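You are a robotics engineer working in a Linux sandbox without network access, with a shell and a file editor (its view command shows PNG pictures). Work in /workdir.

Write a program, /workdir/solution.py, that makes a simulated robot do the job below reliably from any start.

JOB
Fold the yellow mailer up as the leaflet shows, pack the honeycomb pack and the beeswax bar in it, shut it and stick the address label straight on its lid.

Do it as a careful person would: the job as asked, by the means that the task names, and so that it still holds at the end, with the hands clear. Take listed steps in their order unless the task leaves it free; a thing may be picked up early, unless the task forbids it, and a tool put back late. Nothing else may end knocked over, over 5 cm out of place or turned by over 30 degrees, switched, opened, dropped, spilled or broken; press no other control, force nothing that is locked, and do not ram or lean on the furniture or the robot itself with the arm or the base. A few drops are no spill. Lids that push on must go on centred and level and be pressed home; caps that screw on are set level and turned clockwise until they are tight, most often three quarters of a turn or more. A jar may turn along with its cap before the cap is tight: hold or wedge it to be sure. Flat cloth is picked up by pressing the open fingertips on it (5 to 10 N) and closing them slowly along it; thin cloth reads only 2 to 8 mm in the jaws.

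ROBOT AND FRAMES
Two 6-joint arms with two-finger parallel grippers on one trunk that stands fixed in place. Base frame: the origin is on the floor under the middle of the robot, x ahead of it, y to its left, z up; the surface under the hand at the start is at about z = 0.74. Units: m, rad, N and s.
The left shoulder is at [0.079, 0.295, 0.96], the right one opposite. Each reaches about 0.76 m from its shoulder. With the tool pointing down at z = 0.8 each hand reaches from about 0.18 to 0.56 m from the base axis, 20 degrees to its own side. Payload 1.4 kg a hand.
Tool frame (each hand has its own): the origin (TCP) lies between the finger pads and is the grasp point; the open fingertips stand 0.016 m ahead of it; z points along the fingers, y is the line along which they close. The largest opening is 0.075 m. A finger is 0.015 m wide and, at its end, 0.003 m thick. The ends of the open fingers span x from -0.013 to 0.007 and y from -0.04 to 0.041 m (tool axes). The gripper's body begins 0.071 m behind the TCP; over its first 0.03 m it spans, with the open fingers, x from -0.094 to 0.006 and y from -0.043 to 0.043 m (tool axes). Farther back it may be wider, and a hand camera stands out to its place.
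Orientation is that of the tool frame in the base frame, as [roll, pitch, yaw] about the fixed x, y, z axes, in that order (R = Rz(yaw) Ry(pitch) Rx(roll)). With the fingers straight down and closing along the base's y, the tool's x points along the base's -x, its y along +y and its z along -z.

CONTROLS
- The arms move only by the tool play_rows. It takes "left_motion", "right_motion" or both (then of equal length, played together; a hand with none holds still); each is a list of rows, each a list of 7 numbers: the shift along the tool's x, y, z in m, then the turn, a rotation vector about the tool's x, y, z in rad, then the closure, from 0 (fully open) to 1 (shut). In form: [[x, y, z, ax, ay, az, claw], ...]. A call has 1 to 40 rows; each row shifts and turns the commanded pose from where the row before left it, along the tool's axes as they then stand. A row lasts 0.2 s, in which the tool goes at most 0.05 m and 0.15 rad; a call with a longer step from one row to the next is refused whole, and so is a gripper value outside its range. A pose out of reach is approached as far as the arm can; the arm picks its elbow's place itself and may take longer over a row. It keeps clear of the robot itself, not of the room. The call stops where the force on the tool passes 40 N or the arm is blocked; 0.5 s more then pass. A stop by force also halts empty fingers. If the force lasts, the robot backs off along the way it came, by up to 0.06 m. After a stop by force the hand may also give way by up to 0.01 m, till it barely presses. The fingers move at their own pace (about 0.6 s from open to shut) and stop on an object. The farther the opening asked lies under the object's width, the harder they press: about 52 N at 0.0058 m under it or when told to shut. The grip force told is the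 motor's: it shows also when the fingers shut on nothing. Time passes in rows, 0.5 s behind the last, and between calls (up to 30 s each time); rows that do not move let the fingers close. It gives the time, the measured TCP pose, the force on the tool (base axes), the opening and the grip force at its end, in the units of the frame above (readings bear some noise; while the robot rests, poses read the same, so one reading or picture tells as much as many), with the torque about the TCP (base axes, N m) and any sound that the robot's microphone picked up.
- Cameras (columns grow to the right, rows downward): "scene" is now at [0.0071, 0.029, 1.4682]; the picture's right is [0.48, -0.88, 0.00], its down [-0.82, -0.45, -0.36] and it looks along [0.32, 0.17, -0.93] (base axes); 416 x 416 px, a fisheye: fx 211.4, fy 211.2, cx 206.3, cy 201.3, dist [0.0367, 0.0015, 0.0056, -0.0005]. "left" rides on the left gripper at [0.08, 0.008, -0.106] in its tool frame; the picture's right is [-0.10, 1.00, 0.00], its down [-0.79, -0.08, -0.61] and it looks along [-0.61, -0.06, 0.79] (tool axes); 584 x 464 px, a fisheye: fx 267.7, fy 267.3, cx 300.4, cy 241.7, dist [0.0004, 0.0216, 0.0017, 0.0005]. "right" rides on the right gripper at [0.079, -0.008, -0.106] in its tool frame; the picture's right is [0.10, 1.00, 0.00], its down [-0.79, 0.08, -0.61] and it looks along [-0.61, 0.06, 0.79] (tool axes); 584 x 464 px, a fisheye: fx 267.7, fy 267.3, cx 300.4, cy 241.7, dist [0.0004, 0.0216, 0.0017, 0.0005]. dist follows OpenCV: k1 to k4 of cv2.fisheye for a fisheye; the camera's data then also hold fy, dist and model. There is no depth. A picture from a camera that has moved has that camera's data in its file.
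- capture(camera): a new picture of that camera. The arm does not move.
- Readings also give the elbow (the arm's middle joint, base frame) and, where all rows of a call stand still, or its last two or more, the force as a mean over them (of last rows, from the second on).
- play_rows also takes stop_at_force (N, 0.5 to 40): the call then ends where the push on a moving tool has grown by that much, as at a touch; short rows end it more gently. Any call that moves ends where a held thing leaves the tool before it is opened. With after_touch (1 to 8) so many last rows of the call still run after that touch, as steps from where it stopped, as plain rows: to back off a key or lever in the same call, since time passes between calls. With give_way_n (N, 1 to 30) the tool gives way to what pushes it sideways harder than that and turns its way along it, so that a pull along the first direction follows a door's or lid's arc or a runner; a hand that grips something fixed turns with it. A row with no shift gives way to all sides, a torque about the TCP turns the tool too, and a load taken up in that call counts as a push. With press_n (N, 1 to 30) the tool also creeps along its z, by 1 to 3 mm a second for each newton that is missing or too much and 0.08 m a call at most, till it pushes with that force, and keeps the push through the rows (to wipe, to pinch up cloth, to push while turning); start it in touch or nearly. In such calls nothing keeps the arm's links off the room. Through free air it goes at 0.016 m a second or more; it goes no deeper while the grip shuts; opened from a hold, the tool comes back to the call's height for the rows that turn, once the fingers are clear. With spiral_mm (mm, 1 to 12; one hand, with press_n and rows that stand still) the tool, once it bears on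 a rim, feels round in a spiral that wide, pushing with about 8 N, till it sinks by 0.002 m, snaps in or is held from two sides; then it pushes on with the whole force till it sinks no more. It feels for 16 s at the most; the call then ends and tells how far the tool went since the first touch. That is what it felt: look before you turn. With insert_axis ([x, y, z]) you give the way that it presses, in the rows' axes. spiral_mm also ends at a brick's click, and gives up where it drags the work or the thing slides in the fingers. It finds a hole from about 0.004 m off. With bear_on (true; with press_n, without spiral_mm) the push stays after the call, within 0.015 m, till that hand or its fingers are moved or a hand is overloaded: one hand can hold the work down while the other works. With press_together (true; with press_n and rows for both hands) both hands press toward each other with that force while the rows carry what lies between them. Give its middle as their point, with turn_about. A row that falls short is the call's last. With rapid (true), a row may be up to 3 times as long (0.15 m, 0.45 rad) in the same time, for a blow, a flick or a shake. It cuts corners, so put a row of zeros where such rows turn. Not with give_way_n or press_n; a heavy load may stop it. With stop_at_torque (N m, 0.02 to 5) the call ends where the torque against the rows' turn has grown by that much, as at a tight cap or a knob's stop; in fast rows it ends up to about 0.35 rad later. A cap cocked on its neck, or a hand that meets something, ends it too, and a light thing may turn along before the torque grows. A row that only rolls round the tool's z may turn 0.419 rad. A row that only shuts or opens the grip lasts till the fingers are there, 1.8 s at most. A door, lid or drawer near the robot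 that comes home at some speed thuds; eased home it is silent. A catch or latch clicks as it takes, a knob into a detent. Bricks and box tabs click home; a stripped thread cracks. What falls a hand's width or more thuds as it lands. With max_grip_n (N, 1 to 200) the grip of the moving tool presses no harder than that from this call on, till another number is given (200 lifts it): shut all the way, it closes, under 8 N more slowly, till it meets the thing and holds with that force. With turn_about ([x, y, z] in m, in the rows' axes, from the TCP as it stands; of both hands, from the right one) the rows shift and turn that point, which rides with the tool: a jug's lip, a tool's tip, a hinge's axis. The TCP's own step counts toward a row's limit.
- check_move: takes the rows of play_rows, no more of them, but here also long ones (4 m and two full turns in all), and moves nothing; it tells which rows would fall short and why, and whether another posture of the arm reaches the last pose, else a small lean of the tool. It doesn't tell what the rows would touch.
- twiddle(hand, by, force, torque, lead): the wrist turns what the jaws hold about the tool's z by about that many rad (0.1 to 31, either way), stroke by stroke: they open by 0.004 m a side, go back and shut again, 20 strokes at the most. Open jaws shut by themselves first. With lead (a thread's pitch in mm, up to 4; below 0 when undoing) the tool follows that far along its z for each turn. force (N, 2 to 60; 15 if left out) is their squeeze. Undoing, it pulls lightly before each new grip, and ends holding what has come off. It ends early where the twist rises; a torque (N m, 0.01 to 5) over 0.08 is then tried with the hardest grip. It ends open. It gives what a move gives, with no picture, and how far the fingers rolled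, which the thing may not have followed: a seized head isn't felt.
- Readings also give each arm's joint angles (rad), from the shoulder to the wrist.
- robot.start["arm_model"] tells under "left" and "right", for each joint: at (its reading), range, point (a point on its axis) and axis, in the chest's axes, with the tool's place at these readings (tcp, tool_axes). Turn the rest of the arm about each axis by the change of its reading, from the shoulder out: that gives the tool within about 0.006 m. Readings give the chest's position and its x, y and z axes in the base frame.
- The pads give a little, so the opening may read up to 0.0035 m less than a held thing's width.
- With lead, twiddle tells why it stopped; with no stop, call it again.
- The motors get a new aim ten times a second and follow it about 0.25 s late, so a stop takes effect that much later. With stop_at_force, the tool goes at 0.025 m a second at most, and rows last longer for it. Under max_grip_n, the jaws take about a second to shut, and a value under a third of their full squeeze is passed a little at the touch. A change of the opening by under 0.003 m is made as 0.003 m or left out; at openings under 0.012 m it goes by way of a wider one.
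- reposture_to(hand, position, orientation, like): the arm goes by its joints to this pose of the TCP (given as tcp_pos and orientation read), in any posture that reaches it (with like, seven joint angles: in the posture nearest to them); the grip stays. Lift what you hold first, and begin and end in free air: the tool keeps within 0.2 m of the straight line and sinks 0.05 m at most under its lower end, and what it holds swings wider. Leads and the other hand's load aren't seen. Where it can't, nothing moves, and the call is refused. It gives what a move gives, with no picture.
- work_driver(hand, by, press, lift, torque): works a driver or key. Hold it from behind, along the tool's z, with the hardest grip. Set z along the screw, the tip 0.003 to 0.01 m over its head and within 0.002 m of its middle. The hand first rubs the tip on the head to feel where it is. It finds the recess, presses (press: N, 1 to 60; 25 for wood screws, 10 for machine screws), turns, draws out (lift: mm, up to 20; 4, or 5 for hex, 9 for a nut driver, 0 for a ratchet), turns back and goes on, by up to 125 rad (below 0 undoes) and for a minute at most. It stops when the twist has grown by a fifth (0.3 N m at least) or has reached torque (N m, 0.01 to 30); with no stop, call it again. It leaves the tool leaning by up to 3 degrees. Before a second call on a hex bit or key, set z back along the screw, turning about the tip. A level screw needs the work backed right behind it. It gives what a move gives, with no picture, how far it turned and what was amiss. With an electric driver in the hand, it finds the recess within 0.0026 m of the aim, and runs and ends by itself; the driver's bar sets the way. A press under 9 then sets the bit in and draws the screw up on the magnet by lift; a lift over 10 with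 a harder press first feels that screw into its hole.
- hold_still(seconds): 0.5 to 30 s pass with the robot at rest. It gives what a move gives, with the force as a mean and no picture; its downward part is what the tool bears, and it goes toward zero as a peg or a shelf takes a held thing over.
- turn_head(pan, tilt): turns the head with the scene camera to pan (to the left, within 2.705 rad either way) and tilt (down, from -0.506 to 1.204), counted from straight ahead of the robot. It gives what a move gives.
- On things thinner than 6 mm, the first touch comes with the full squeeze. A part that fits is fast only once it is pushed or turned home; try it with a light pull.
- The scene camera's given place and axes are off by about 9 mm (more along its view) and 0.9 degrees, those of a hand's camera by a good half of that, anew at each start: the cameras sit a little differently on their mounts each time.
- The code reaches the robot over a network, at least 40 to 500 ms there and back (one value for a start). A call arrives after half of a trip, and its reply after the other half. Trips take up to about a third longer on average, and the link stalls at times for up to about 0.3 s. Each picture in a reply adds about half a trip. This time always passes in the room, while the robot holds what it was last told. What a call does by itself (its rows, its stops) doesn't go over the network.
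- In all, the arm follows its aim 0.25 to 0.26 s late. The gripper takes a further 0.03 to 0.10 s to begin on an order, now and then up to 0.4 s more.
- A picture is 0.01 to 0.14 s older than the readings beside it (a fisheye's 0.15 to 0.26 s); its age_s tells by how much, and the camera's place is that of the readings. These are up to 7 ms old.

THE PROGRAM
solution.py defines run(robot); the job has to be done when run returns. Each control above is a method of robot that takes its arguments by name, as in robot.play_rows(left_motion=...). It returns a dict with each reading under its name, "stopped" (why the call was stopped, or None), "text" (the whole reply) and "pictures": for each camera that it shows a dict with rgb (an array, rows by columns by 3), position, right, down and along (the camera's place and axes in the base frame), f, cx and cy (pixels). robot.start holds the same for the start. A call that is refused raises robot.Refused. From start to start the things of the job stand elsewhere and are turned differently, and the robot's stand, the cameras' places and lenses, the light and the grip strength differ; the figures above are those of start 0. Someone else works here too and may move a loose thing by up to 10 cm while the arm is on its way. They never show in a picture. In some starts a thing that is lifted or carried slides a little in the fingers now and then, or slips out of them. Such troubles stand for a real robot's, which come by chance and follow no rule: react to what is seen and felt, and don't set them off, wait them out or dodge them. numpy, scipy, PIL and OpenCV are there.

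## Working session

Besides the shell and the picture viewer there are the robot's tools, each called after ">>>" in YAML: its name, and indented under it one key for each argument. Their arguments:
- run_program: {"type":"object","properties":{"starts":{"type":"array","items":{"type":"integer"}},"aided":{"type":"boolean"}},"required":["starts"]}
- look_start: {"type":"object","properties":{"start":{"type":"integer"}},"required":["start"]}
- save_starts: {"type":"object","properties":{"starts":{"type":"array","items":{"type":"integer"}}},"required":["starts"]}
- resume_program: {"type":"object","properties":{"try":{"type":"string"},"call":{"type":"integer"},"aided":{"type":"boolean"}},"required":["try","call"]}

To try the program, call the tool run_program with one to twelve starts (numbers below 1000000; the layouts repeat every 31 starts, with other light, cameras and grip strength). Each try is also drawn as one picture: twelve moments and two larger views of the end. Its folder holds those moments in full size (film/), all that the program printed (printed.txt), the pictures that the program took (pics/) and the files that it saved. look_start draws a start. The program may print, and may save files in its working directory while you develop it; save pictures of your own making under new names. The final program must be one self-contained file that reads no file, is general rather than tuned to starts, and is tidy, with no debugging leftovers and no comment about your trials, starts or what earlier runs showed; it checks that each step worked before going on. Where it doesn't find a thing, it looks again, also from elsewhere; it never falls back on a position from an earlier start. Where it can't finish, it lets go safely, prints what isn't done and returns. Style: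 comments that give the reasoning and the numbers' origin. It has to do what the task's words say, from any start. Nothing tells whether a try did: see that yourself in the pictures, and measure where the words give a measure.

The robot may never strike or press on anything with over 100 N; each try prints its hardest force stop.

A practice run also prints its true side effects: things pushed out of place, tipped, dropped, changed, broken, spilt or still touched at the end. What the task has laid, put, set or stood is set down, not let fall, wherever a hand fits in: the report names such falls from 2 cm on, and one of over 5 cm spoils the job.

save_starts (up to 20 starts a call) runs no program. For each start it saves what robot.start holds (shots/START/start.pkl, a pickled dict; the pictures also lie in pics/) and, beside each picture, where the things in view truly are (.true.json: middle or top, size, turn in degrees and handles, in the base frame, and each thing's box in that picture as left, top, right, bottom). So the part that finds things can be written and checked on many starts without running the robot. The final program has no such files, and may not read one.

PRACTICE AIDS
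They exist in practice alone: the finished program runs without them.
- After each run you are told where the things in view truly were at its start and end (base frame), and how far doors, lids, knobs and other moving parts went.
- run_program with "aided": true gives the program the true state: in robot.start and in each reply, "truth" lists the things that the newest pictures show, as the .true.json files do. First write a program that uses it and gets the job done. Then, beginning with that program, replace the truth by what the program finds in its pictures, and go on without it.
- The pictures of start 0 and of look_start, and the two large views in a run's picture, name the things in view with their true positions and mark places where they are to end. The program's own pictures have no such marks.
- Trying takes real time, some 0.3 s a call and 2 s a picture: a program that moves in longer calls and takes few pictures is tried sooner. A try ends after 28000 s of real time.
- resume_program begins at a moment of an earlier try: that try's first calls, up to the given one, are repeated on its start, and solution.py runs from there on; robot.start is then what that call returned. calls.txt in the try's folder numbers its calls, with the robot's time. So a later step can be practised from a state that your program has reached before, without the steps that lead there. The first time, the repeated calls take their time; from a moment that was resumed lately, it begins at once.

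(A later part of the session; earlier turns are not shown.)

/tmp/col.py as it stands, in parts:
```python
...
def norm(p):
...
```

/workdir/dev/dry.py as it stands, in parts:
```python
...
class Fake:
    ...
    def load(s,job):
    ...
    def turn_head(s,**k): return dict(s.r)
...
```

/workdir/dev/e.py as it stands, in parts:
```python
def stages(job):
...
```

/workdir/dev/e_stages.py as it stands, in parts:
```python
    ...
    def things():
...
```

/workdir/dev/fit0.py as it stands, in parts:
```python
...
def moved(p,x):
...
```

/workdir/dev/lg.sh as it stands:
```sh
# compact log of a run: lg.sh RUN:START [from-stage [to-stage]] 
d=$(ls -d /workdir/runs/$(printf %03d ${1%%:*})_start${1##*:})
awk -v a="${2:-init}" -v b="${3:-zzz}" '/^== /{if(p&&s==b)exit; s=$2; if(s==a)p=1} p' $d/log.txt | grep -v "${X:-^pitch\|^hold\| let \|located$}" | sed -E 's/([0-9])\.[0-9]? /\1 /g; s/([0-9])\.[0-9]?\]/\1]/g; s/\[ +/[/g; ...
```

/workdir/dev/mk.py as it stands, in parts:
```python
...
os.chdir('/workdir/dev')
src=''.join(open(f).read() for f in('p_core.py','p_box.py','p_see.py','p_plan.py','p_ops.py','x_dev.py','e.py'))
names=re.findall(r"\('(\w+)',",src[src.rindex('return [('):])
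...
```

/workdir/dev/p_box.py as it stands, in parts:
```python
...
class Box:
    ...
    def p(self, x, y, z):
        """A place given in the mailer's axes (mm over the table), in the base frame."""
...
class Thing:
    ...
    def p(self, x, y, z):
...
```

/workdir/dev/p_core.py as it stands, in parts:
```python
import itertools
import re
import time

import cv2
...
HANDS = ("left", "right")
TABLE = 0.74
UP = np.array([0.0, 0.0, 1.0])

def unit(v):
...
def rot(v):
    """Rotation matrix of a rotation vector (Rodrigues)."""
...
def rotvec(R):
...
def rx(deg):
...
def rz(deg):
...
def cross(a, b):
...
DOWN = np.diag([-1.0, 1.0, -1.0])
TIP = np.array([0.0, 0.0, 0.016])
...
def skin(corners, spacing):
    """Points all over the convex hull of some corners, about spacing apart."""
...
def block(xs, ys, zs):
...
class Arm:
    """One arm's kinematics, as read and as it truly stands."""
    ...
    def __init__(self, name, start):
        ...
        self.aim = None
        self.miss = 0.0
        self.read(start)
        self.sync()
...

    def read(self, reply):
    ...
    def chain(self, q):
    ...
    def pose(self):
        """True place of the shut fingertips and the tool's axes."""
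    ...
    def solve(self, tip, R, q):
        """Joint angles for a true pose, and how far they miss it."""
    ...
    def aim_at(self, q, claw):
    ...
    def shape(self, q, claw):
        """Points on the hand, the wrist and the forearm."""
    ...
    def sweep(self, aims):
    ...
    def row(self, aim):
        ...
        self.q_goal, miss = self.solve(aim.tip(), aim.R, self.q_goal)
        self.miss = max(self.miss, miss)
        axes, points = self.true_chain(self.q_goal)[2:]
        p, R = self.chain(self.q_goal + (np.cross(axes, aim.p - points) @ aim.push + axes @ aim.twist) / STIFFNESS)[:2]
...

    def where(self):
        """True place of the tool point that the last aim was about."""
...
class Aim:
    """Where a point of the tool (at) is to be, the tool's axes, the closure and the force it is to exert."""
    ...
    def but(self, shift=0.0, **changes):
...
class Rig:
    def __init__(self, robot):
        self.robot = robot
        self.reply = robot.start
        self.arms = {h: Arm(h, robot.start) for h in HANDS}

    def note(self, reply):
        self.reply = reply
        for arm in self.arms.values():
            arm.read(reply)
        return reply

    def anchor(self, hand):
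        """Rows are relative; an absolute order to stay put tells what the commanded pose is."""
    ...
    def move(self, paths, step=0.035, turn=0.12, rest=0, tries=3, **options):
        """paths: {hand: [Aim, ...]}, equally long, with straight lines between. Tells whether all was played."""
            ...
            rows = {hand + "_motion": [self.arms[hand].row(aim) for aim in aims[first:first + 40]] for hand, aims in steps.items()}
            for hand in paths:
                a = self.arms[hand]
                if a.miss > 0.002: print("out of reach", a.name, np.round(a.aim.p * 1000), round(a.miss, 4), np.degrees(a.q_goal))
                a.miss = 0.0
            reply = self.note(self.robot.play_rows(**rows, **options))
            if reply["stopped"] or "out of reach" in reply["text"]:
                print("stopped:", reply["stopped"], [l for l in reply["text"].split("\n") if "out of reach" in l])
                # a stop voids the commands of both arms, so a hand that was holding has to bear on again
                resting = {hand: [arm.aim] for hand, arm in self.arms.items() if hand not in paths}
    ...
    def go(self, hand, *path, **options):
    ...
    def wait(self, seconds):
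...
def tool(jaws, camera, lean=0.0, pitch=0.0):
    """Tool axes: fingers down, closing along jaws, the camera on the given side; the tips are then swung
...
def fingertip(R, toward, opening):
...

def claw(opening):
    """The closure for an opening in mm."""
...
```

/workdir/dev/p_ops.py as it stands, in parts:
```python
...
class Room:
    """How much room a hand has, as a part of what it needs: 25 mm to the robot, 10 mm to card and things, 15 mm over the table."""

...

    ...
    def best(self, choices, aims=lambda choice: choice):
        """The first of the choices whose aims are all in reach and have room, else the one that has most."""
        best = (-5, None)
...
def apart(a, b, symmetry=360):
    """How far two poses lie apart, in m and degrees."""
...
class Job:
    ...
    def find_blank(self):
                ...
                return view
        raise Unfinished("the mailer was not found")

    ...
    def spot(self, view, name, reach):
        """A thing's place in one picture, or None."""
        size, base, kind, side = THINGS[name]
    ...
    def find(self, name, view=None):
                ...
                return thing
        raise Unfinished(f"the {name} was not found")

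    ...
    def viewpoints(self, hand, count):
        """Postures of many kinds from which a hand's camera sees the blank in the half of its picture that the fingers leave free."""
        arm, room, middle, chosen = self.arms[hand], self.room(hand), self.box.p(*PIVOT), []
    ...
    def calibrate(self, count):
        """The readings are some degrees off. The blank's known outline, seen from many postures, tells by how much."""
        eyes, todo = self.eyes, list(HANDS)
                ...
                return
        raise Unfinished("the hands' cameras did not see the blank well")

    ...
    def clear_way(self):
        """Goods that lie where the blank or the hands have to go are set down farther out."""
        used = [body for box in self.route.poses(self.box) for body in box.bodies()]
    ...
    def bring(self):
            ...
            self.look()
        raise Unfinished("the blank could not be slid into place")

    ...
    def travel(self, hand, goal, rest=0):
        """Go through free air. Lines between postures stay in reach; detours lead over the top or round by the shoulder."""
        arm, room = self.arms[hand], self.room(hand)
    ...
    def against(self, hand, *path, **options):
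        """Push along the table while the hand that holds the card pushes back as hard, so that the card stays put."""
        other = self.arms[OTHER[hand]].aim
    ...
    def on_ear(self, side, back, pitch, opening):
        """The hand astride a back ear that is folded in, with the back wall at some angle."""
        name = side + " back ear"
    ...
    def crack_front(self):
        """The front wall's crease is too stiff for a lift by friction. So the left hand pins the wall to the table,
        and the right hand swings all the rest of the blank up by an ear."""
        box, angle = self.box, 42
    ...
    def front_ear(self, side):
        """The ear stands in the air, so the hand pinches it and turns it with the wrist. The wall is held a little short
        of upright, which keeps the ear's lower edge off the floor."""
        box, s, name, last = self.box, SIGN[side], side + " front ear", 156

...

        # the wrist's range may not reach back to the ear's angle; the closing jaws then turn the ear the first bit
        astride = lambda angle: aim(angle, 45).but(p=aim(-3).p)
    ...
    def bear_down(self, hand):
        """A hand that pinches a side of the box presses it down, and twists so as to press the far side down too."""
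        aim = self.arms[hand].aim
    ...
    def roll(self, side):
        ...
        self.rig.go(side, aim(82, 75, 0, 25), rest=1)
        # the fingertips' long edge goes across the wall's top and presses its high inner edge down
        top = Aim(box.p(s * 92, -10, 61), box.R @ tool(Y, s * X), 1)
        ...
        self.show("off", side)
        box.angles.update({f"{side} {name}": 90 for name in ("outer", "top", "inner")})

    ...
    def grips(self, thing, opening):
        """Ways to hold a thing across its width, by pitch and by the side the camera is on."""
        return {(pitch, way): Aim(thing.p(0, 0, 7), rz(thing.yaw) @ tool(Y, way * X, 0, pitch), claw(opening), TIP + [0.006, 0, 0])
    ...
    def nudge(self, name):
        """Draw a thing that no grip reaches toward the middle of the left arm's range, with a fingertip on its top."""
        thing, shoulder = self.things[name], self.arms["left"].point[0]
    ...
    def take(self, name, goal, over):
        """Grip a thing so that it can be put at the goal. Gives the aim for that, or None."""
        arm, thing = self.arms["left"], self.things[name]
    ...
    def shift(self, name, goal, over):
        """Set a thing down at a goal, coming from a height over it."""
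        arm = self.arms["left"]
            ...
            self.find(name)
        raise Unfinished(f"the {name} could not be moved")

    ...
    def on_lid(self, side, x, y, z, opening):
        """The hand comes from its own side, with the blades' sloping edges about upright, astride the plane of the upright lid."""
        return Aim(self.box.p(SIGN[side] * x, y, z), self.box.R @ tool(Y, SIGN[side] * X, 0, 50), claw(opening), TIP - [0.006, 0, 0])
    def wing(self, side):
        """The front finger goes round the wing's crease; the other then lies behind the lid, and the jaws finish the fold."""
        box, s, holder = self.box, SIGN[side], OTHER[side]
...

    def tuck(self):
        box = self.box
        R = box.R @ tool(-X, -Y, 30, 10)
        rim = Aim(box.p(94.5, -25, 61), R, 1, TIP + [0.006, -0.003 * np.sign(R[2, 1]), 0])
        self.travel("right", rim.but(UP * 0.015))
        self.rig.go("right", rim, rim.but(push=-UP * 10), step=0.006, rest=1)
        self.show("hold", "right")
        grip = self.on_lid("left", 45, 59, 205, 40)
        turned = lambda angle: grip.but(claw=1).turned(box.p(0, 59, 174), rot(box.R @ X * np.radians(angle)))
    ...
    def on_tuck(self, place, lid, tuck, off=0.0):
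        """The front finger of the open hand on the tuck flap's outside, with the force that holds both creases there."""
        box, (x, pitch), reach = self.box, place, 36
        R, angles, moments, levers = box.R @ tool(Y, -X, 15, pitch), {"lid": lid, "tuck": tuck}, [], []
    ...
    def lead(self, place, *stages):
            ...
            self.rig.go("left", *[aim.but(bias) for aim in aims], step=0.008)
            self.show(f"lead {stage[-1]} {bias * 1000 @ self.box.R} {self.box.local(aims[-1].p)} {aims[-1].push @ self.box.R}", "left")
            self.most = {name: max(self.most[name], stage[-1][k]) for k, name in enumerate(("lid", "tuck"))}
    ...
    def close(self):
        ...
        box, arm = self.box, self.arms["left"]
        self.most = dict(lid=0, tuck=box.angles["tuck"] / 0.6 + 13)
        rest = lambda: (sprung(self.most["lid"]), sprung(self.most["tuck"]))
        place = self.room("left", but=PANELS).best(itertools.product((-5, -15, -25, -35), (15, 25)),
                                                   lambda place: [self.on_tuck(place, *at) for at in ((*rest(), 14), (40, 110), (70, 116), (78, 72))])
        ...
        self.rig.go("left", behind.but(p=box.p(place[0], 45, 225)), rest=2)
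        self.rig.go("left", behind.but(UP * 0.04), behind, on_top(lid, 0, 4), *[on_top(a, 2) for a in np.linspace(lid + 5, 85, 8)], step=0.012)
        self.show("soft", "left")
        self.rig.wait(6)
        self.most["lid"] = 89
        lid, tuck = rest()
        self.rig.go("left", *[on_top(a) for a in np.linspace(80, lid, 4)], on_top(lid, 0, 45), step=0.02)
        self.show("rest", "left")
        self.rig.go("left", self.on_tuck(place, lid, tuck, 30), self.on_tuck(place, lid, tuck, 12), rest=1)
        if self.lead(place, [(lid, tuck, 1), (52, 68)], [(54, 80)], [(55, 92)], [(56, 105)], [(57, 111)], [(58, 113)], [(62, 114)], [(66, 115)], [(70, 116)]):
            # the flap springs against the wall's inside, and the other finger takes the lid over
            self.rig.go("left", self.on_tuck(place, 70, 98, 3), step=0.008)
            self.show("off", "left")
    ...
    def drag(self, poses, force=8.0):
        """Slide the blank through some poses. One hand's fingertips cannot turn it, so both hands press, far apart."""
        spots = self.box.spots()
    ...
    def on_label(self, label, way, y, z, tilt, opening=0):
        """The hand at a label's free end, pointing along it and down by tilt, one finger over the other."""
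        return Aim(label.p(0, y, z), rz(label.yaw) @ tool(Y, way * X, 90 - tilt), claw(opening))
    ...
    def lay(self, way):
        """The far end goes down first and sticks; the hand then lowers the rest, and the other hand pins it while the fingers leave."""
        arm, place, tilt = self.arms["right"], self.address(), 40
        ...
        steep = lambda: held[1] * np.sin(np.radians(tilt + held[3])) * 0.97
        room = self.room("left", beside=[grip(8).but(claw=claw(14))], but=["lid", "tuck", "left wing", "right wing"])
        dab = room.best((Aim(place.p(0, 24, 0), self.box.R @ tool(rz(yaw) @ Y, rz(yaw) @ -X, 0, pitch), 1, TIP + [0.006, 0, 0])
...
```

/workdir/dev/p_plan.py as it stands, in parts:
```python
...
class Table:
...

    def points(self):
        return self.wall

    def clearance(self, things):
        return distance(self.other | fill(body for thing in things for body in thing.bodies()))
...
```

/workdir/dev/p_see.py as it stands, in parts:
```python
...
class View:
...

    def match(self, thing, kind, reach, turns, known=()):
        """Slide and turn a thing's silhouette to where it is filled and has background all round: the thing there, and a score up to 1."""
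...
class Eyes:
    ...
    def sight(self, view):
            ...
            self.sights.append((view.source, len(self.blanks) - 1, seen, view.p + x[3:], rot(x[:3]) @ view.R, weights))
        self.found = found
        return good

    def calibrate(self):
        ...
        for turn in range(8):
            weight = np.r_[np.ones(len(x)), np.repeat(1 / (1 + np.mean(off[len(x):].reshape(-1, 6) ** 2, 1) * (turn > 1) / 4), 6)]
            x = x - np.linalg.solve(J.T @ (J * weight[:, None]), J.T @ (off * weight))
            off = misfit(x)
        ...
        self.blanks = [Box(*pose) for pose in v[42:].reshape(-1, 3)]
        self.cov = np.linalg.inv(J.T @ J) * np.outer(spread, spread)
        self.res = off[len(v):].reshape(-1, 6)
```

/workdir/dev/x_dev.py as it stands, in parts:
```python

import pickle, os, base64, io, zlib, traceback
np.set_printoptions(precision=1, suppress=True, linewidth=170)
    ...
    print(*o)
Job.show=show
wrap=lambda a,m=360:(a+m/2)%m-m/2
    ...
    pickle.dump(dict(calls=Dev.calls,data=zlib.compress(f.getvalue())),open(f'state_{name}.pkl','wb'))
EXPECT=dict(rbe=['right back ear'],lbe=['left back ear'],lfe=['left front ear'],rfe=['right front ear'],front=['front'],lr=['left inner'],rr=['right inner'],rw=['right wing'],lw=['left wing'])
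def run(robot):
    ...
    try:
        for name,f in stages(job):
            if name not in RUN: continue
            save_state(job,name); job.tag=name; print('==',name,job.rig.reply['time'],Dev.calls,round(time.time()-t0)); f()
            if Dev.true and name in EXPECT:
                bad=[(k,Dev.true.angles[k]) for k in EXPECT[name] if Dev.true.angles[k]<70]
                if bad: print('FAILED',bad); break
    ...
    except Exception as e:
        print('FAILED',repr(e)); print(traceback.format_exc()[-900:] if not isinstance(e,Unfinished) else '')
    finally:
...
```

```bash
cd /workdir/dev; python3 - <<'EOF'
s=open('p_ops.py').read()
s=s.replace('''        rim = Aim(box.p(94.5, -25, 61), R, 1, TIP + [0.006, -0.003 * np.sign(R[2, 1]), 0])
        self.travel("right", rim.but(UP * 0.015))
        self.rig.go("right", rim, rim.but(push=-UP * 10), step=0.006, rest=1)
        self.show("hold", "right")
''','''        self.hold_rim()
''')
s=s.replace('''    def tuck(self):
        box = self.box
        R = box.R @ tool(-X, -Y, 30, 10)
''','''    def press(self, hand, aim, force):
        """Touch first, then bear on: a fingertip that is loaded in the air runs sideways."""
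        low = aim.but(-UP * 0.002)
        self.rig.go(hand, aim.but(UP * 0.004), low, low, low.but(push=-UP * force), step=0.006, rest=1)
        self.show("press", hand)

    def hold_rim(self):
        """The right hand bears on the middle of its wall, which loads both corners and so keeps the box from turning."""
        R = self.box.R @ tool(-X, -Y, 30, 10)
        rim = Aim(self.box.p(94.5, 5, 60), R, 1, TIP + [0.006, -0.003 * np.sign(R[2, 1]), 0])
        self.lift_off("right")
        self.travel("right", rim.but(UP * 0.015))
        self.press("right", rim, 18)

    def tuck(self):
        box = self.box
''')
s=s.replace('''        self.most = dict(lid=0, tuck=box.angles["tuck"] / 0.6 + 13)
''','''        self.most = dict(lid=0, tuck=box.angles["tuck"] / 0.6 + 13)
        self.hold_rim()
''')
s=s.replace("box, (x, pitch), reach = self.box, place, 36","box, (x, pitch), reach = self.box, place, 39")
s=s.replace("itertools.product((-5, -15, -25, -35), (15, 25))","itertools.product((15, 5, -5, -15, -25), (15, 25))")
s=s.replace("for a in np.linspace(lid + 5, 85, 8)]","for a in np.linspace(lid + 5, 78, 8)]").replace('self.most["lid"] = 89','self.most["lid"] = 87').replace("np.linspace(80, lid, 4)","np.linspace(72, lid, 4)")
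s=s.replace("[(lid, tuck, 1), (52, 68)], [(54, 80)], [(55, 92)], [(56, 105)], [(57, 111)], [(58, 113)], [(62, 114)], [(66, 115)], [(70, 116)]","[(lid, tuck, 1), (48, 68)], [(50, 80)], [(51, 92)], [(52, 105)], [(53, 113)], [(55, 117)], [(60, 118)], [(65, 119)], [(69, 119)]")
s=s.replace("self.on_tuck(place, 70, 98, 3)","self.on_tuck(place, 68, 98, 3)")
open('p_ops.py','w').write(s)
EOF
python3 mk.py init look 50:5:close:look; python3 dry2.py 50:5 close close 2>&1 | tail -1; grep -v lead /tmp/dry/log.txt | cut -c1-130  | head -30
```

```text
resume 050_start5 call 351 time 739.8
sol.Unfinished: dev
== close 0
9 press r:[94.5  5.  58. ] lag[ 0. -0. -0.] F[ 0.  0. 18.] M(-5,-4,1) front=90 back=89 tuck=43 Lfe=90 Lbe=90 Lw=96 Lo=90 Lt=83 Li=
close (5, 25)
46 soft l:[  5.  -26.8  78.9] lag[-0. -0. -0.] F[-0.   0.4  2. ] M(-5,-4,1)
51 rest l:[  5.   30.5 154.6] lag[-0. -0. -0.] F[0. 0. 0.] M(-5,-4,1)
67 off l:[  5.  -61.   65.5] lag[-0. -0. -0.] F[0. 0. 0.] M(-5,-4,1)
69 down l:[ 5.  -2.2 69.2] lag[-0. -0. -0.] F[0. 0. 3.] M(-5,-4,1)
78 home l:[ 5.  -7.  60.6] lag[-0. -0.  0.] F[0. 0. 8.] M(-5,-4,1)
88 shut l:[  5.  -40.5 178.1] lag[-0. -0. -0.] F[0. 0. 0.] M(-5,-4,1)
```

>>> resume_program:
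  try: "050_start5"
  call: 351
  aided: true

```text
start 5: the program ran to its end; ended at 899 s after 68 calls; force stops 0; side effects: none; picture: runs/058_start5/film.png
truly, at the start (base frame, m): yellow mailer middle [0.462, 0.065, 0.741], turned 159.0 degrees; honeycomb pack middle [0.324, 0.332, 0.753], turned 130.0 degrees; yellow mailer inside top [0.46, 0.061, 0.743], turned 159.0 degrees; beeswax bar middle [0.475, 0.266, 0.75], turned 71.0 degrees; address label middle [0.432, -0.396, 0.815], turned -102.0 degrees; yellow mailer right lid wing middle [0.298, -0.06, 0.741], turned to 0.0 degrees (shut 90.0, open 0.0); yellow mailer lid middle [0.399, -0.098, 0.741], turned to -0.0 degrees (shut 90.0, open 0.0); yellow mailer tuck flap middle [0.37, -0.175, 0.741], turned to -0.0 degrees (shut 90.0, open 0.0); yellow mailer right back ear middle [0.318, 0.027, 0.741], turned to 0.0 degrees (shut 90.0, open 0.0); yellow mailer back wall middle [0.43, -0.017, 0.741], turned to -0.0 degrees (shut 90.0, open 0.0); yellow mailer left lid wing middle [0.5, -0.138, 0.741], turned to 0.0 degrees (shut 90.0, open 0.0); yellow mailer right outer wall middle [0.343, 0.111, 0.741], turned to -0.0 degrees (shut 90.0, open 0.0); yellow mailer right wall top middle [0.312, 0.122, 0.741], turned to 0.0 degrees (shut 90.0, open 0.0); yellow mailer left back ear middle [0.544, -0.059, 0.741], turned to 0.0 degrees (shut 90.0, open 0.0); yellow mailer right inner wall middle [0.283, 0.134, 0.741], turned to 0.0 degrees (shut 90.0, open 0.0); yellow mailer left outer wall middle [0.581, 0.019, 0.741], turned to -0.0 degrees (shut 90.0, open 0.0)
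truly, at the end (base frame, m): yellow mailer middle [0.387, 0.068, 0.741], turned -91.0 degrees; address label middle [0.389, 0.043, 0.799], turned -92.0 degrees; label feeder middle [0.474, -0.404, 0.777], turned -102.0 degrees; suction nozzle middle [0.4, 0.816, 0.765], turned -90.0 degrees; yellow mailer left wall top middle [0.389, 0.164, 0.8], turned to 83.2 degrees (shut 90.0, open 0.0)
truly, parts that move: yellow mailer right lid wing turns from 90 (shut) to 0 (open) degrees: 0 at the start, 0 to 114.1 on the way, 94.4 at the end; yellow mailer lid turns from 90 (shut) to 0 (open) degrees: -0 at the start, -0.9 to 91.1 on the way, 91.1 at the end; yellow mailer tuck flap turns from 90 (shut) to 0 (open) degrees: -0 at the start, -0 to 116.8 on the way, 88.4 at the end; yellow mailer right back ear turns from 90 (shut) to 0 (open) degrees: 0 at the start, 0 to 0 on the way, 0 at the end; yellow mailer back wall turns from 90 (shut) to 0 (open) degrees: -0 at the start, -0 to 91.3 on the way, 91.2 at the end; yellow mailer left lid wing turns from 90 (shut) to 0 (open) degrees: 0 at the start, 0 to 96.1 on the way, 95.9 at the end; yellow mailer right outer wall turns from 90 (shut) to 0 (open) degrees: -0 at the start, -0 to 89.6 on the way, 89.5 at the end; yellow mailer right wall top turns from 90 (shut) to 0 (open) degrees: 0 at the start, 0 to 95.1 on the way, 94.8 at the end
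```

```bash
cd /workdir/dev; W=200 ./lg.sh 58:5 close | head -60
```

```text
== close 739 351 0
 look (389,78,-91) err(3.4,2.8,-0.8) found0.72 moved(-5,-4,1) Lt92/83 Rt95/82
2 press r:[99 2 52] lag[5 -2 -6] F[-1 -2 15] w0 g44 M(-0,-3,1) Rt=94 Ri=87
close (5, 25)
4 lead (29, 92) [0 0 0] [5 -30 140] [-0 1 -3] l:[3 -26 139] lag[-1 3 -0] F[1 1 4] M(0,-3,1) lid=27 tuck=95
5 lead (38, 106) [1 -2 0] [5 -35 118] [0 2 -3] l:[3 -35 119] lag[-2 2 0] F[-1 -1 4] M(0,-3,1) lid=37 tuck=104
9 soft l:[2 -27 79] lag[-2 -0 1] F[-0 0 3] w0 g45 M(0,-3,1) lid=74 tuck=58 Rw=100
11 rest l:[2 30 154] lag[-2 0 -0] F[-3 -5 -0] w0 g45 M(1,-3,1) lid=45 Rw=94
13 lead (48, 68) [0 0 0] [5 -61 120] [-0 1 -0] l:[4 -60 121] lag[-0 1 1] F[-0 -1 2] M(1,-3,1) lid=47 tuck=66
14 lead (50, 80) [0 -0 0] [5 -59 109] [-0 1 -1] l:[4 -59 109] lag[-1 1 0] F[-3 -5 2] M(1,-3,1) lid=50 tuck=77
15 lead (51, 92) [0 -1 0] [5 -54 101] [-0 2 -1] l:[3 -53 101] lag[-2 2 0] F[-0 -4 1] M(1,-3,1) tuck=90
16 lead (52, 105) [1 -1 0] [5 -47 94] [0 3 -1] l:[3 -47 95] lag[-3 2 0] F[-2 -6 1] w72 g2 M(1,-3,1) lid=52 tuck=102
17 lead (53, 113) [2 -2 0] [5 -43 90] [0 3 -1] l:[3 -43 91] lag[-4 2 0] F[-1 -6 2] w72 g2 M(1,-3,1) lid=54 tuck=108
18 lead (55, 117) [3 -2 0] [5 -41 86] [0 3 -1] l:[3 -41 87] lag[-5 2 0] F[-1 -7 3] w72 g1 M(1,-2,0) lid=56 tuck=113
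19 lead (60, 118) [4 -2 0] [5 -43 77] [0 4 -1] l:[3 -41 78] lag[-5 3 0] F[-2 -6 3] w72 g2 M(1,-2,0) lid=61 tuck=116
20 lead (65, 119) [5 -3 0] [5 -43 68] [0 4 -1] l:[4 -43 69] lag[-5 3 0] F[-2 -3 4] M(1,-2,0) lid=65 Rw=96
21 lead (69, 119) [5 -3 0] [5 -43 61] [-0 4 -1] l:[4 -42 62] lag[-5 4 1] F[-1 -3 4] w72 g2 M(1,-2,0) lid=69
22 off l:[2 -62 63] lag[-3 -1 -1] F[2 3 -0] M(1,-2,0) tuck=101
23 down l:[2 2 70] lag[-3 5 1] F[-1 -2 4] M(1,-2,0) lid=78 tuck=99 Rw=102
24 home l:[2 -1 62] lag[-2 5 1] F[-1 1 13] M(1,-2,0) lid=84 tuck=95 Rw=111 Ri=84
26 shut l:[3 -39 177] lag[-1 0 -0] F[-1 -4 -1] M(1,-2,0) Rw=114
 MOVED pack [0.392, 0.102, 0.756] 178 -> [0.391, 0.097, 0.756] 178 0
 MOVED bar [0.396, 0.031, 0.753] 179 -> [0.395, 0.025, 0.753] 179 0
29 parked M(7,-3,0) Rw=97
== label 806 382 69
 look (389,68,-91) err(5.5,4.1,-0.4) found0.94 moved(7,-3,0) Lt99/83 Ri93/84
 spot scene feeder (474,-409,78) score0.64 found1.00 err(0.4,-5.2,-0.5)
 spot scene label (428,-400,78) score0.82 found1.00 err(-3.8,-3.7,-0.0)
peel (1, 45)
 spot right label (430,-402,259) score0.86 found0.97 err(-1.6,-6.0,0.6)
33 at r:[460 22 81] lag[0 -1 -0] F[-0 -2 1] M(-5,-4,0) Rw=94
34 shut r:[460 23 82] lag[0 -1 -1] F[-0 -0 -2] M(-5,-4,0)
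35 shut r:[461 27 90] lag[1 -0 0] F[-0 0 -1] M(-5,-4,0)
36 shut r:[461 25 87] lag[1 -3 -2] F[-1 -2 1] w0 g6 M(-5,-4,0)
37 peeled r:[459 19 166] lag[1 0 0] F[-1 -1 -0] w0 g6 M(-5,-4,0)
== lay 828 394 89
tight travel right lay 0 0.91
 held [-1 66 -0 4] found0.85 [404 40 844] ([0.402, 0.045, 0.844], (-92.0), 45)
40 laid r:[25 -22 76] lag[2 2 5] F[-0 0 2] w0 g7 M(-5,-4,0)
42 dab l:[17 21 58] lag[-3 -2 -3] F[-0 -0 14] w0 g43 M(-5,-5,1) lid=87 tuck=92
44 back r:[24 -60 73] lag[1 0 -2] F[-3 1 -2] M(-6,-6,-0) lid=91 tuck=89
47 dab l:[14 6 57] lag[-6 -3 -4] F[-0 -0 9] w0 g43 M(-6,-6,-0)
49 dab l:[13 -6 56] lag[-7 -3 -4] F[-0 -1 8] w0 g44 M(-6,-6,-0)
51 dab l:[14 -19 56] lag[-6 -4 -5] F[0 2 8] w0 g43 M(-6,-6,-0)
53 dab l:[12 -30 55] lag[-8 -4 -5] F[-0 -1 5] w0 g43 M(-6,-6,-0)
55 dab l:[12 -40 55] lag[-8 -5 -5] F[-1 -1 5] w0 g44 M(-6,-6,-0)
57 dab l:[15 32 57] lag[-5 -2 -3] F[-0 -1 9] w0 g43 M(-6,-6,-0)
== look 898 418 166
 look (387,69,-91) err(5.7,4.7,0.1) found0.92 moved(-6,-6,-0) Lt99/83 Ri93/84
== DONE 898 419 167
```

```bash
cd /workdir/runs/058_start5; python3 -c "
from PIL import Image
import glob
im=Image.new('RGB',(584*2,464))
im.paste(Image.open(sorted(glob.glob('pics/*_left.png'))[-1]),(0,0))
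s=Image.open(sorted(glob.glob('pics/*_scene.png'))[-1]).crop((140,120,256,212)).resize((584,464),Image.BICUBIC)
im.paste(s,(584,0))
im.save('/workdir/v.png')"
```

```text
(no output)
```

View /workdir/v.png

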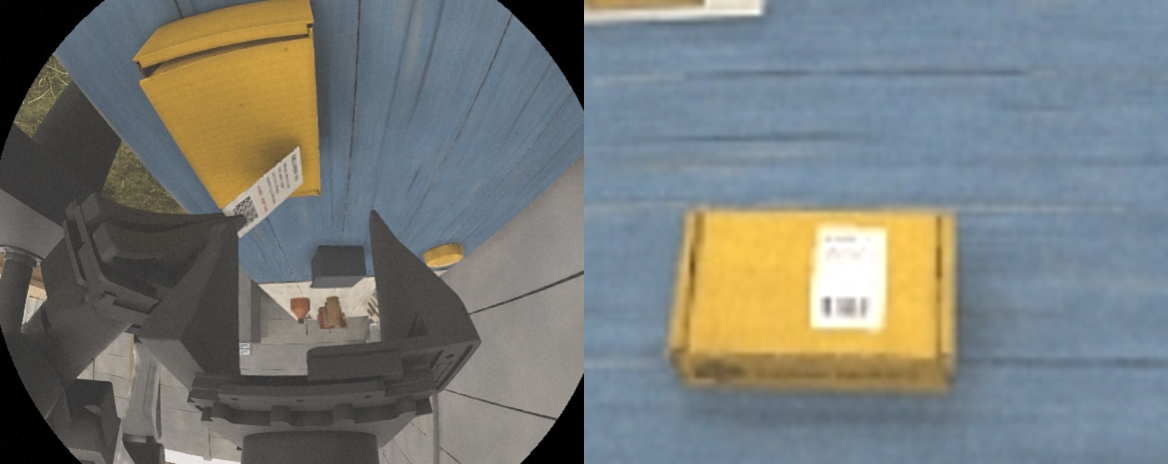

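```bash
cd /workdir/dev
cat t_plan.py lib.py; python3 - <<'EOF'
import json,glob
for s in range(31):
    T={}
    for f in glob.glob(f'/workdir/shots/{s}/pics/*.true.json'):
        d=json.load(open(f)); d=d if isinstance(d,list) else d.get('things',d)
        for t in d: T[t['name']]=t
    if s==0: print([k for k in T if 'mailer' not in k])
    g=lambda n:next((t for k,t in T.items() if n in k),None)
    fmt=lambda t:'-' if not t else f"({t['centre'][0]*1000:.0f},{t['centre'][1]*1000:.0f},{t.get('yaw',0):.0f})"
    print(s,'box',fmt(T.get('yellow mailer')),'feeder',fmt(g('feeder')),'bar',fmt(g('beeswax bar')),'pack',fmt(g('honeycomb pack')),'leaf',fmt(g('leaflet')),'cake',fmt(g('cake')))
EOF
```

```text
import sys,pickle,time,numpy as np,cv2
sys.path.insert(0,'/workdir/dev')
from dry import *
from util import sheet
S=loadsol();ims=[]
for n in sys.argv[1:]:
    D=pickle.load(open(f'/workdir/runs/049_start{n}/survey.pkl','rb'));pic=D['data'][0]['pic']
    f=Fake(S,pickle.load(open(f'/workdir/shots/{n}/start.pkl','rb')))
    f.capture=lambda camera:dict(f.r,pictures={camera:pic})
    job=S.Job(f);S.Dev.job=job
    t=time.time();job.stow();job.survey();print('survey',time.time()-t);t=time.time();job.make_room();print('room',time.time()-t);t=time.time()
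    poses=job.route.poses(job.box);print([(round(b.x*1000),round(b.y*1000),round(b.yaw)) for b in poses])
    im=np.zeros((400,680,3),np.uint8);im[job.table.inside>0]=(60,60,120);im[job.table.other]=(200,0,0)
    for b in poses: cv2.polylines(im,[np.int32(S.cells(body[::2,:2])) for body in b.bodies()],True,(120,120,0))
    for b,c in((poses[0],(0,255,0)),(poses[-1],(255,255,0))): cv2.polylines(im,[np.int32(S.cells(body[::2,:2])) for body in b.bodies()],True,c)
    for k,th in job.things.items():
        if k!='table': im[S.fill(th.bodies())]=(200,200,200)
    ims.append(im[::-1,::-1].copy())
    job.shift=lambda name,goal,over:(print('shift',name,goal.x,goal.y),job.things.update({name:goal}))
    job.look=lambda:None
    job.bring();print('bring',time.time()-t)
sheet(ims,2,'/workdir/v.png')
print(open('/tmp/dry/log.txt').read())
import pickle,json,glob,sys,time,numpy as np,cv2
from PIL import Image
for _f in('p_core.py','p_box.py','p_see.py','p_plan.py'): exec(compile(open('/workdir/dev/'+_f).read(),_f,'exec'))
from util import sheet,truth,start,load
np.set_printoptions(precision=1,suppress=True,linewidth=170)
def rawview(p): return View(p,np.array(p['position']),Rotation.from_matrix(np.c_[p['right'],p['down'],p['along']]).as_matrix())
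def draw(v,*things,k=2,crop=None):
    im=cv2.resize(v.lens['rgb'],None,fx=k,fy=k,interpolation=cv2.INTER_CUBIC)
    for t in things:
        mix,at,n=v.outline(t.bodies())
        for a in at: cv2.circle(im,tuple(np.int32(((a+.5)*k-.5)*16)),12,(255,0,0),-1,cv2.LINE_AA,4)
    return im if crop is None else im[crop[1]*k:crop[3]*k,crop[0]*k:crop[2]*k]
def wrap(a,m=360): return (a+m/2)%m-m/2
['honeycomb pack', 'beeswax bar', 'address label']
0 box (403,110,177) feeder - bar (412,455,39) pack (457,314,162) leaf - cake -
1 box (430,-4,-122) feeder (418,-322,-109) bar (222,326,5) pack (416,325,175) leaf - cake -
2 box (474,51,158) feeder - bar (666,220,-119) pack (474,350,-31) leaf - cake -
3 box (495,37,-47) feeder (480,-226,-81) bar (498,331,-99) pack (453,489,28) leaf - cake -
4 box (395,-30,-84) feeder - bar (433,297,156) pack (286,279,-176) leaf - cake -
5 box (462,65,159) feeder - bar (475,266,71) pack (324,332,130) leaf - cake -
6 box (455,0,50) feeder - bar (348,326,-1) pack (476,297,178) leaf - cake -
7 box (447,40,-18) feeder (386,-249,-75) bar (297,312,-65) pack (546,441,32) leaf - cake -
8 box (393,112,117) feeder (367,-182,-73) bar (400,381,-61) pack (553,401,6) leaf - cake -
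9 box (401,-23,-131) feeder - bar (540,260,-31) pack (389,322,-110) leaf - cake -
10 box (377,179,-81) feeder (427,-233,-74) bar (497,451,52) pack (388,483,-52) leaf - cake -
11 box (444,-156,-121) feeder (513,-457,-70) bar (428,95,24) pack (570,262,104) leaf - cake -
12 box (355,136,-58) feeder - bar (411,404,-101) pack (311,542,-85) leaf - cake -
13 box (365,19,-85) feeder - bar (482,368,90) pack (504,275,177) leaf - cake -
14 box (536,94,147) feeder - bar (517,377,18) pack (408,365,-75) leaf - cake -
15 box (450,47,-153) feeder - bar (486,274,-111) pack (371,278,-71) leaf - cake -
16 box (417,108,-92) feeder - bar (590,345,-79) pack (348,468,-18) leaf - cake -
17 box (388,-61,-41) feeder - bar (346,413,11) pack (314,279,-92) leaf - cake -
18 box (406,160,176) feeder - bar (581,432,-21) pack (414,564,133) leaf - cake -
19 box (447,-3,-122) feeder - bar (617,235,161) pack (397,328,-115) leaf - cake -
20 box (507,85,99) feeder - bar (360,342,-29) pack (490,371,-87) leaf - cake -
21 box (435,-75,-101) feeder - bar (278,114,-138) pack (483,292,-90) leaf - cake -
22 box (352,92,-83) feeder - bar (447,405,180) pack (294,400,-153) leaf - cake -
23 box (359,-12,-89) feeder - bar (333,310,158) pack (346,441,-119) leaf - cake -
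24 box (442,78,-147) feeder - bar (332,305,-105) pack (434,303,-24) leaf - cake -
25 box (448,128,95) feeder - bar (585,376,16) pack (441,420,-107) leaf - cake -
26 box (360,24,-74) feeder (358,-290,-102) bar (300,302,164) pack (358,409,36) leaf - cake -
27 box (382,20,35) feeder - bar (509,477,52) pack (395,488,27) leaf - cake -
28 box (356,121,-151) feeder - bar (464,442,25) pack (351,306,11) leaf - cake -
29 box (415,-13,-30) feeder - bar (528,354,74) pack (410,282,74) leaf - cake -
30 box (510,-99,74) feeder - bar (576,227,54) pack (412,231,-180) leaf - cake -
```

```bash
cd /workdir/dev; mkdir -p old; cp p_*.py x_dev.py e.py mk.py old/; cat > p_work.py <<'EOF'


class Upset(Exception):
    """A step has gone wrong in a way that a fresh look and another try may mend."""


class Unfinished(Exception):
    """The job cannot go on."""


OTHER = {"left": "right", "right": "left"}
# the front edge of the robot's trunk, on which the arms stand
TRUNK = skin(block((0.1, 0.14), (-0.4, 0.4), (0.85, 0.9)), 0.015)
# Of each thing: its size in mm, the height it lies at, its kind of colour, and the side of the table where the search begins.
THINGS = {"feeder": ((120, 112, 76), TABLE, "dark", -0.3), "label": ((50, 80, 0.2), TABLE + 0.0755, "white", -0.3),
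          "bar": ((75, 32, 20), TABLE, "yellow", 0.3), "pack": ((84, 57, 27), TABLE, "pale", 0.3)}


def gap(points, tree):
    return min(tree.query(points, distance_upper_bound=0.04)[0].min(), 0.04)


def near(a, b, metres, degrees, symmetry=360):
    """Whether two poses lie within some distance and angle of each other."""
    return np.hypot(a.x - b.x, a.y - b.y) < metres and abs((a.yaw - b.yaw + symmetry / 2) % symmetry - symmetry / 2) < degrees


class Room:
    """How much room a hand has, as a part of what it needs: 25 mm to the robot, 10 mm to card and things, 15 mm over the table."""

    def __init__(self, arm, hard, soft):
        self.arm = arm
        self.hard, self.soft = cKDTree(np.vstack([TRUNK] + hard)), cKDTree(np.vstack([TRUNK] + soft))

    def at(self, q, claw, tips=True):
        """Without tips, the fingers' ends may come down to the table."""
        points = self.arm.shape(q, claw)
        low = points[:, 2] if tips else points[np.linalg.norm(points - self.arm.aim_at(q, claw).p, axis=1) > 0.06, 2]
        return min(gap(points, self.hard) / 0.025, gap(points, self.soft) / 0.01, (low.min() - TABLE) / 0.015)

    def best(self, choices, aims=lambda choice: choice, least=-1.0):
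        """The first of the choices whose aims are all in reach and have room, else the one that has most."""
        best = (least, None)
        for choice in choices:
            room = 1.0
            for aim in aims(choice):
                q = self.arm.posture(aim)
                room = min(room, least if q is None else self.at(q, aim.claw, False))
                if room <= best[0]:
                    break
            if room > best[0]:
                best = (room, choice)
            if room >= 1:
                break
        if best[0] < 0.8: print("tight", self.arm.name, round(best[0], 2))  # dev
        if best[1] is None:
            raise Upset(f"the {self.arm.name} hand does not reach there")
        return best[1]


class Worker:
    """What all steps need: moving through free air, pressing, pinching, and knowing where things are."""

    def __init__(self, robot):
        self.rig = Rig(robot)
        self.arms = self.rig.arms
        self.eyes = Eyes(self.rig)
        # only the middle of the first search: the blank is looked for within 35 cm of it, turned any way
        self.box = Box(0.45, 0, 0)
        self.things = {}
        self.table = None

    def room(self, hand, folds=(), beside=None, but=()):
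        """The room left by the things and the card (but for those named), by the card in further states (folds),
        and by the other hand at some aims (beside)."""
        other = self.arms[OTHER[hand]]
        beside = [other.aim] if beside is None else beside
        soft = [fold if isinstance(fold, np.ndarray) else self.box.standing(fold, but) for fold in (None, *folds)]
        soft += [thing.points() for name, thing in self.things.items() if name not in but]
        return Room(self.arms[hand], [other.sweep(beside)] if beside else [], soft + ([self.table.wall] if self.table else []))

    def travel(self, hand, goal, rest=0):
        """Go through free air. Lines between postures stay in reach; detours lead over the top or round by the shoulder."""
        arm, room, out = self.arms[hand], self.room(hand), -SIGN[hand]
        start = arm.aim
        posture = lambda aim, q=arm.q_home: arm.solve(aim.tip(), aim.R, q)[0]
        first, last = arm.q_goal, posture(goal)
        enough = min(1, room.at(first, start.claw) * 0.9, room.at(last, goal.claw) * 0.9)
        lifts = np.array([(0, 0, 0), (0, 0, 0.06), (0, 0, 0.13), (-0.05, out * 0.06, 0.08), (0, out * 0.12, 0.1), (0, 0, 0.22)])
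        outs, ins = [posture(start.but(lift), first) for lift in lifts], [posture(goal.but(lift), last) for lift in lifts]
        middles = [[]] + [[posture(Aim([0.33, out * 0.33, TABLE + z], DOWN, 0))] for z in (0.16, 0.26)]
        routes = [[first, a] + middle + [b, last] for a in outs for b in ins for middle in middles]
        known = {}

        def leg(a, b):
            if (id(a), id(b)) not in known:
                postures = np.linspace(a, b, int(np.abs(b - a).max() / 0.05) + 2)
                known[id(a), id(b)] = min(room.at(q, start.claw if a is first else goal.claw) for q in postures)
            return known[id(a), id(b)]

        best = (-np.inf, None)
        for route in sorted(routes, key=lambda route: np.linalg.norm(np.diff(route, axis=0), axis=1).sum()):
            least = np.inf
            for a, b in zip(route, route[1:]):
                least = min(least, leg(a, b))
                if least <= best[0]:
                    break
            else:
                best = (least, route)
                if least >= enough:
                    break
        if best[0] < enough: print("tight travel", hand, round(best[0], 2), round(enough, 2))  # dev
        path = []
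        for a, b in zip(best[1], best[1][1:]):
            p, q = arm.aim_at(a, 0), arm.aim_at(b, 0)
            rows = max(np.linalg.norm(q.p - p.p) / 0.04, np.linalg.norm(rotvec(p.R.T @ q.R)) / 0.125, np.abs(b - a).max() / 0.15)
            path += [arm.aim_at(q, start.claw if a is first else goal.claw) for q in np.linspace(a, b, int(np.ceil(rows - 0.02)) + 1)[1:]]
        self.rig.go(hand, *path, goal, step=0.049, turn=0.148, rest=rest)

    def press(self, hand, aim, force):
        """Touch first, then bear on: a fingertip that is loaded in the air runs sideways."""
        low = aim.but(-UP * 0.002)
        self.rig.go(hand, aim.but(UP * 0.004), low, low, low.but(push=-UP * force), step=0.006, rest=1)
        self.show("press", hand)  # dev

    def pressing(self, hand, points):
        """Ways to press on some points with the lowest corner of the shut fingertips, upright hands first."""
        turns = [tool(rz(yaw) @ Y, rz(yaw) @ -X, lean, pitch) for yaw in sorted(range(-120, 121, 20), key=lambda yaw: abs(yaw - 10 * SIGN[hand]))
                 for pitch in (0, 15, 30, 42) for lean in (0, -15, 15, -30, 30, -42, 42)]
        return [[Aim(p, R, 1, corner(R)) for p in points] for R in sorted(turns, key=lambda R: round(R[2, 2], 3)) if R[2, 2] < -0.63]

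    def pinch(self, hand, aim, depth=0.03, shut=None):
        """Come along the fingers, and shut them on card."""
        self.travel(hand, aim.but(-aim.R[:, 2] * depth))
        self.confirm()
        self.rig.go(hand, aim, step=0.015)
        self.rig.go(hand, shut or aim.but(claw=1), rest=1)
        self.show("pinched", hand)  # dev
        self.check_pinch(hand)

    def check_pinch(self, hand):
        # card of 2.6 mm reads 1.3 to 2.5 mm, since the pads give
        if self.arms[hand].width < 0.0007:
            raise Upset(f"the {hand} hand has no card between its fingers")

    def let_go(self, hand, depth=0.045):
        aim = self.arms[hand].aim.but(claw=claw(25), push=np.zeros(3), twist=np.zeros(3))
        self.rig.go(hand, aim, rest=2, max_grip_n=200)
        self.rig.go(hand, aim.but(-aim.R[:, 2] * depth), step=0.02)

    def stow(self, *hands):
        """Let go of the card, and take the hands out of the scene camera's view of the table."""
        for hand in hands or HANDS:
            arm, aside = self.arms[hand], Aim([0.22, -SIGN[hand] * 0.52, 0.97], rz(-SIGN[hand] * 40) @ DOWN, 1)
            if arm.aim.claw == 1 and arm.width > 0.0007 and not len(arm.load):
                self.let_go(hand)
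            elif arm.aim.push.any():
                slack = arm.aim.but(push=np.zeros(3))
                self.rig.go(hand, slack, slack.but(-slack.R[:, 2] * 0.01 + UP * 0.015))
            if not np.allclose(arm.aim.p, aside.p, atol=0.03):
                self.travel(hand, aside)

    def views(self):
        """Pictures of the table to search in: straight ahead, then with the head turned other ways."""
        self.stow()
        yield self.eyes.view()
        for pan, tilt in ((0.5, 1.1), (-0.5, 1.1), (0, 0.9)):
            self.rig.robot.turn_head(pan=pan, tilt=tilt)
            self.rig.wait(0.5)
            view = self.eyes.view()
            self.rig.robot.turn_head(pan=0, tilt=1.2)
            yield view

    def glance(self, view, reach=0.13, turns=range(-35, 36, 5)):
        """Find the mailer in a picture: where it was, or else nearby. Tells whether it was seen."""
        loose = {name: 8 for name, angle in self.box.angles.items() if angle}
        box, found = view.refine(self.box, "yellow", loose)
        other, better = view.refine(view.match(self.box, "yellow", reach, turns)[0], "yellow", loose, (8, 5, 3, 2))
        if better > 1.2 * found:
            box, found = other, better
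        self.seen(view, box, found)  # dev
        if found > 0.35:
            self.box = self.box.at(box.x, box.y, box.yaw)
        return found > 0.35

    def look(self, *panels):
        """Find the mailer, how far some of its panels are folded, and whatever else has been moved. Gives the picture."""
        for view in self.views():
            seen = self.glance(view)
            angles = {name: view.fold(self.box, name) for name in panels}
            if not seen or any(angle != self.box.angles[name] for name, angle in angles.items()):
                self.box.angles.update(angles)
                seen = self.glance(view, 0.35, range(-180, 180, 6))
            if seen:
                gone = [name for name, thing in self.things.items() if thing.base == TABLE and view.misses(thing)]
                for name in gone + ["label"] * ("feeder" in gone and "label" in self.things):
                    self.find(name, view)
                return view
        raise Unfinished("the mailer was not found")

    def confirm(self):
        """The mailer may have been moved while a hand was on its way."""
        if self.eyes.view().misses(self.box):
            raise Upset("the mailer is not where it was")

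    def spot(self, view, name, reach):
        """A thing's place in one picture, or None."""
        size, base, kind, side = THINGS[name]
        known = [] if name == "label" else [self.box] + [thing for other, thing in self.things.items() if other != name]
        thing, _ = view.match(self.things.get(name, Thing(0.45, side, 0, size, base)), kind, reach, range(0, 180, 10), known)
        # the silhouette changes with the place, so it is drawn anew where the thing was found
        thing, score = view.match(thing, kind, 0.04, range(-8, 9, 4), known)
        thing, found = view.refine(thing, kind, radii=(5, 3, 2) if view.source[0] == "scene" else (12, 7, 4, 2))
        self.spotted(view, name, thing, score, found)  # dev
        return thing if score > 0.42 and found > 0.25 else None

    def find(self, name, view=None):
        for view in itertools.chain([view] if view else [], self.views()):
            thing = self.spot(view, name, 0.4)
            if thing:
                self.things[name] = thing
                return thing
        raise Unfinished(f"the {name} was not found")

    def viewpoints(self, hand, count):
        """Postures of many kinds from which a hand's camera sees the blank in the half of its picture that the fingers leave free."""
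        arm, room, middle, chosen = self.arms[hand], self.room(hand), self.box.p(*PIVOT), []
        out = np.degrees(np.arctan2(*(middle - arm.point[0])[1::-1]))
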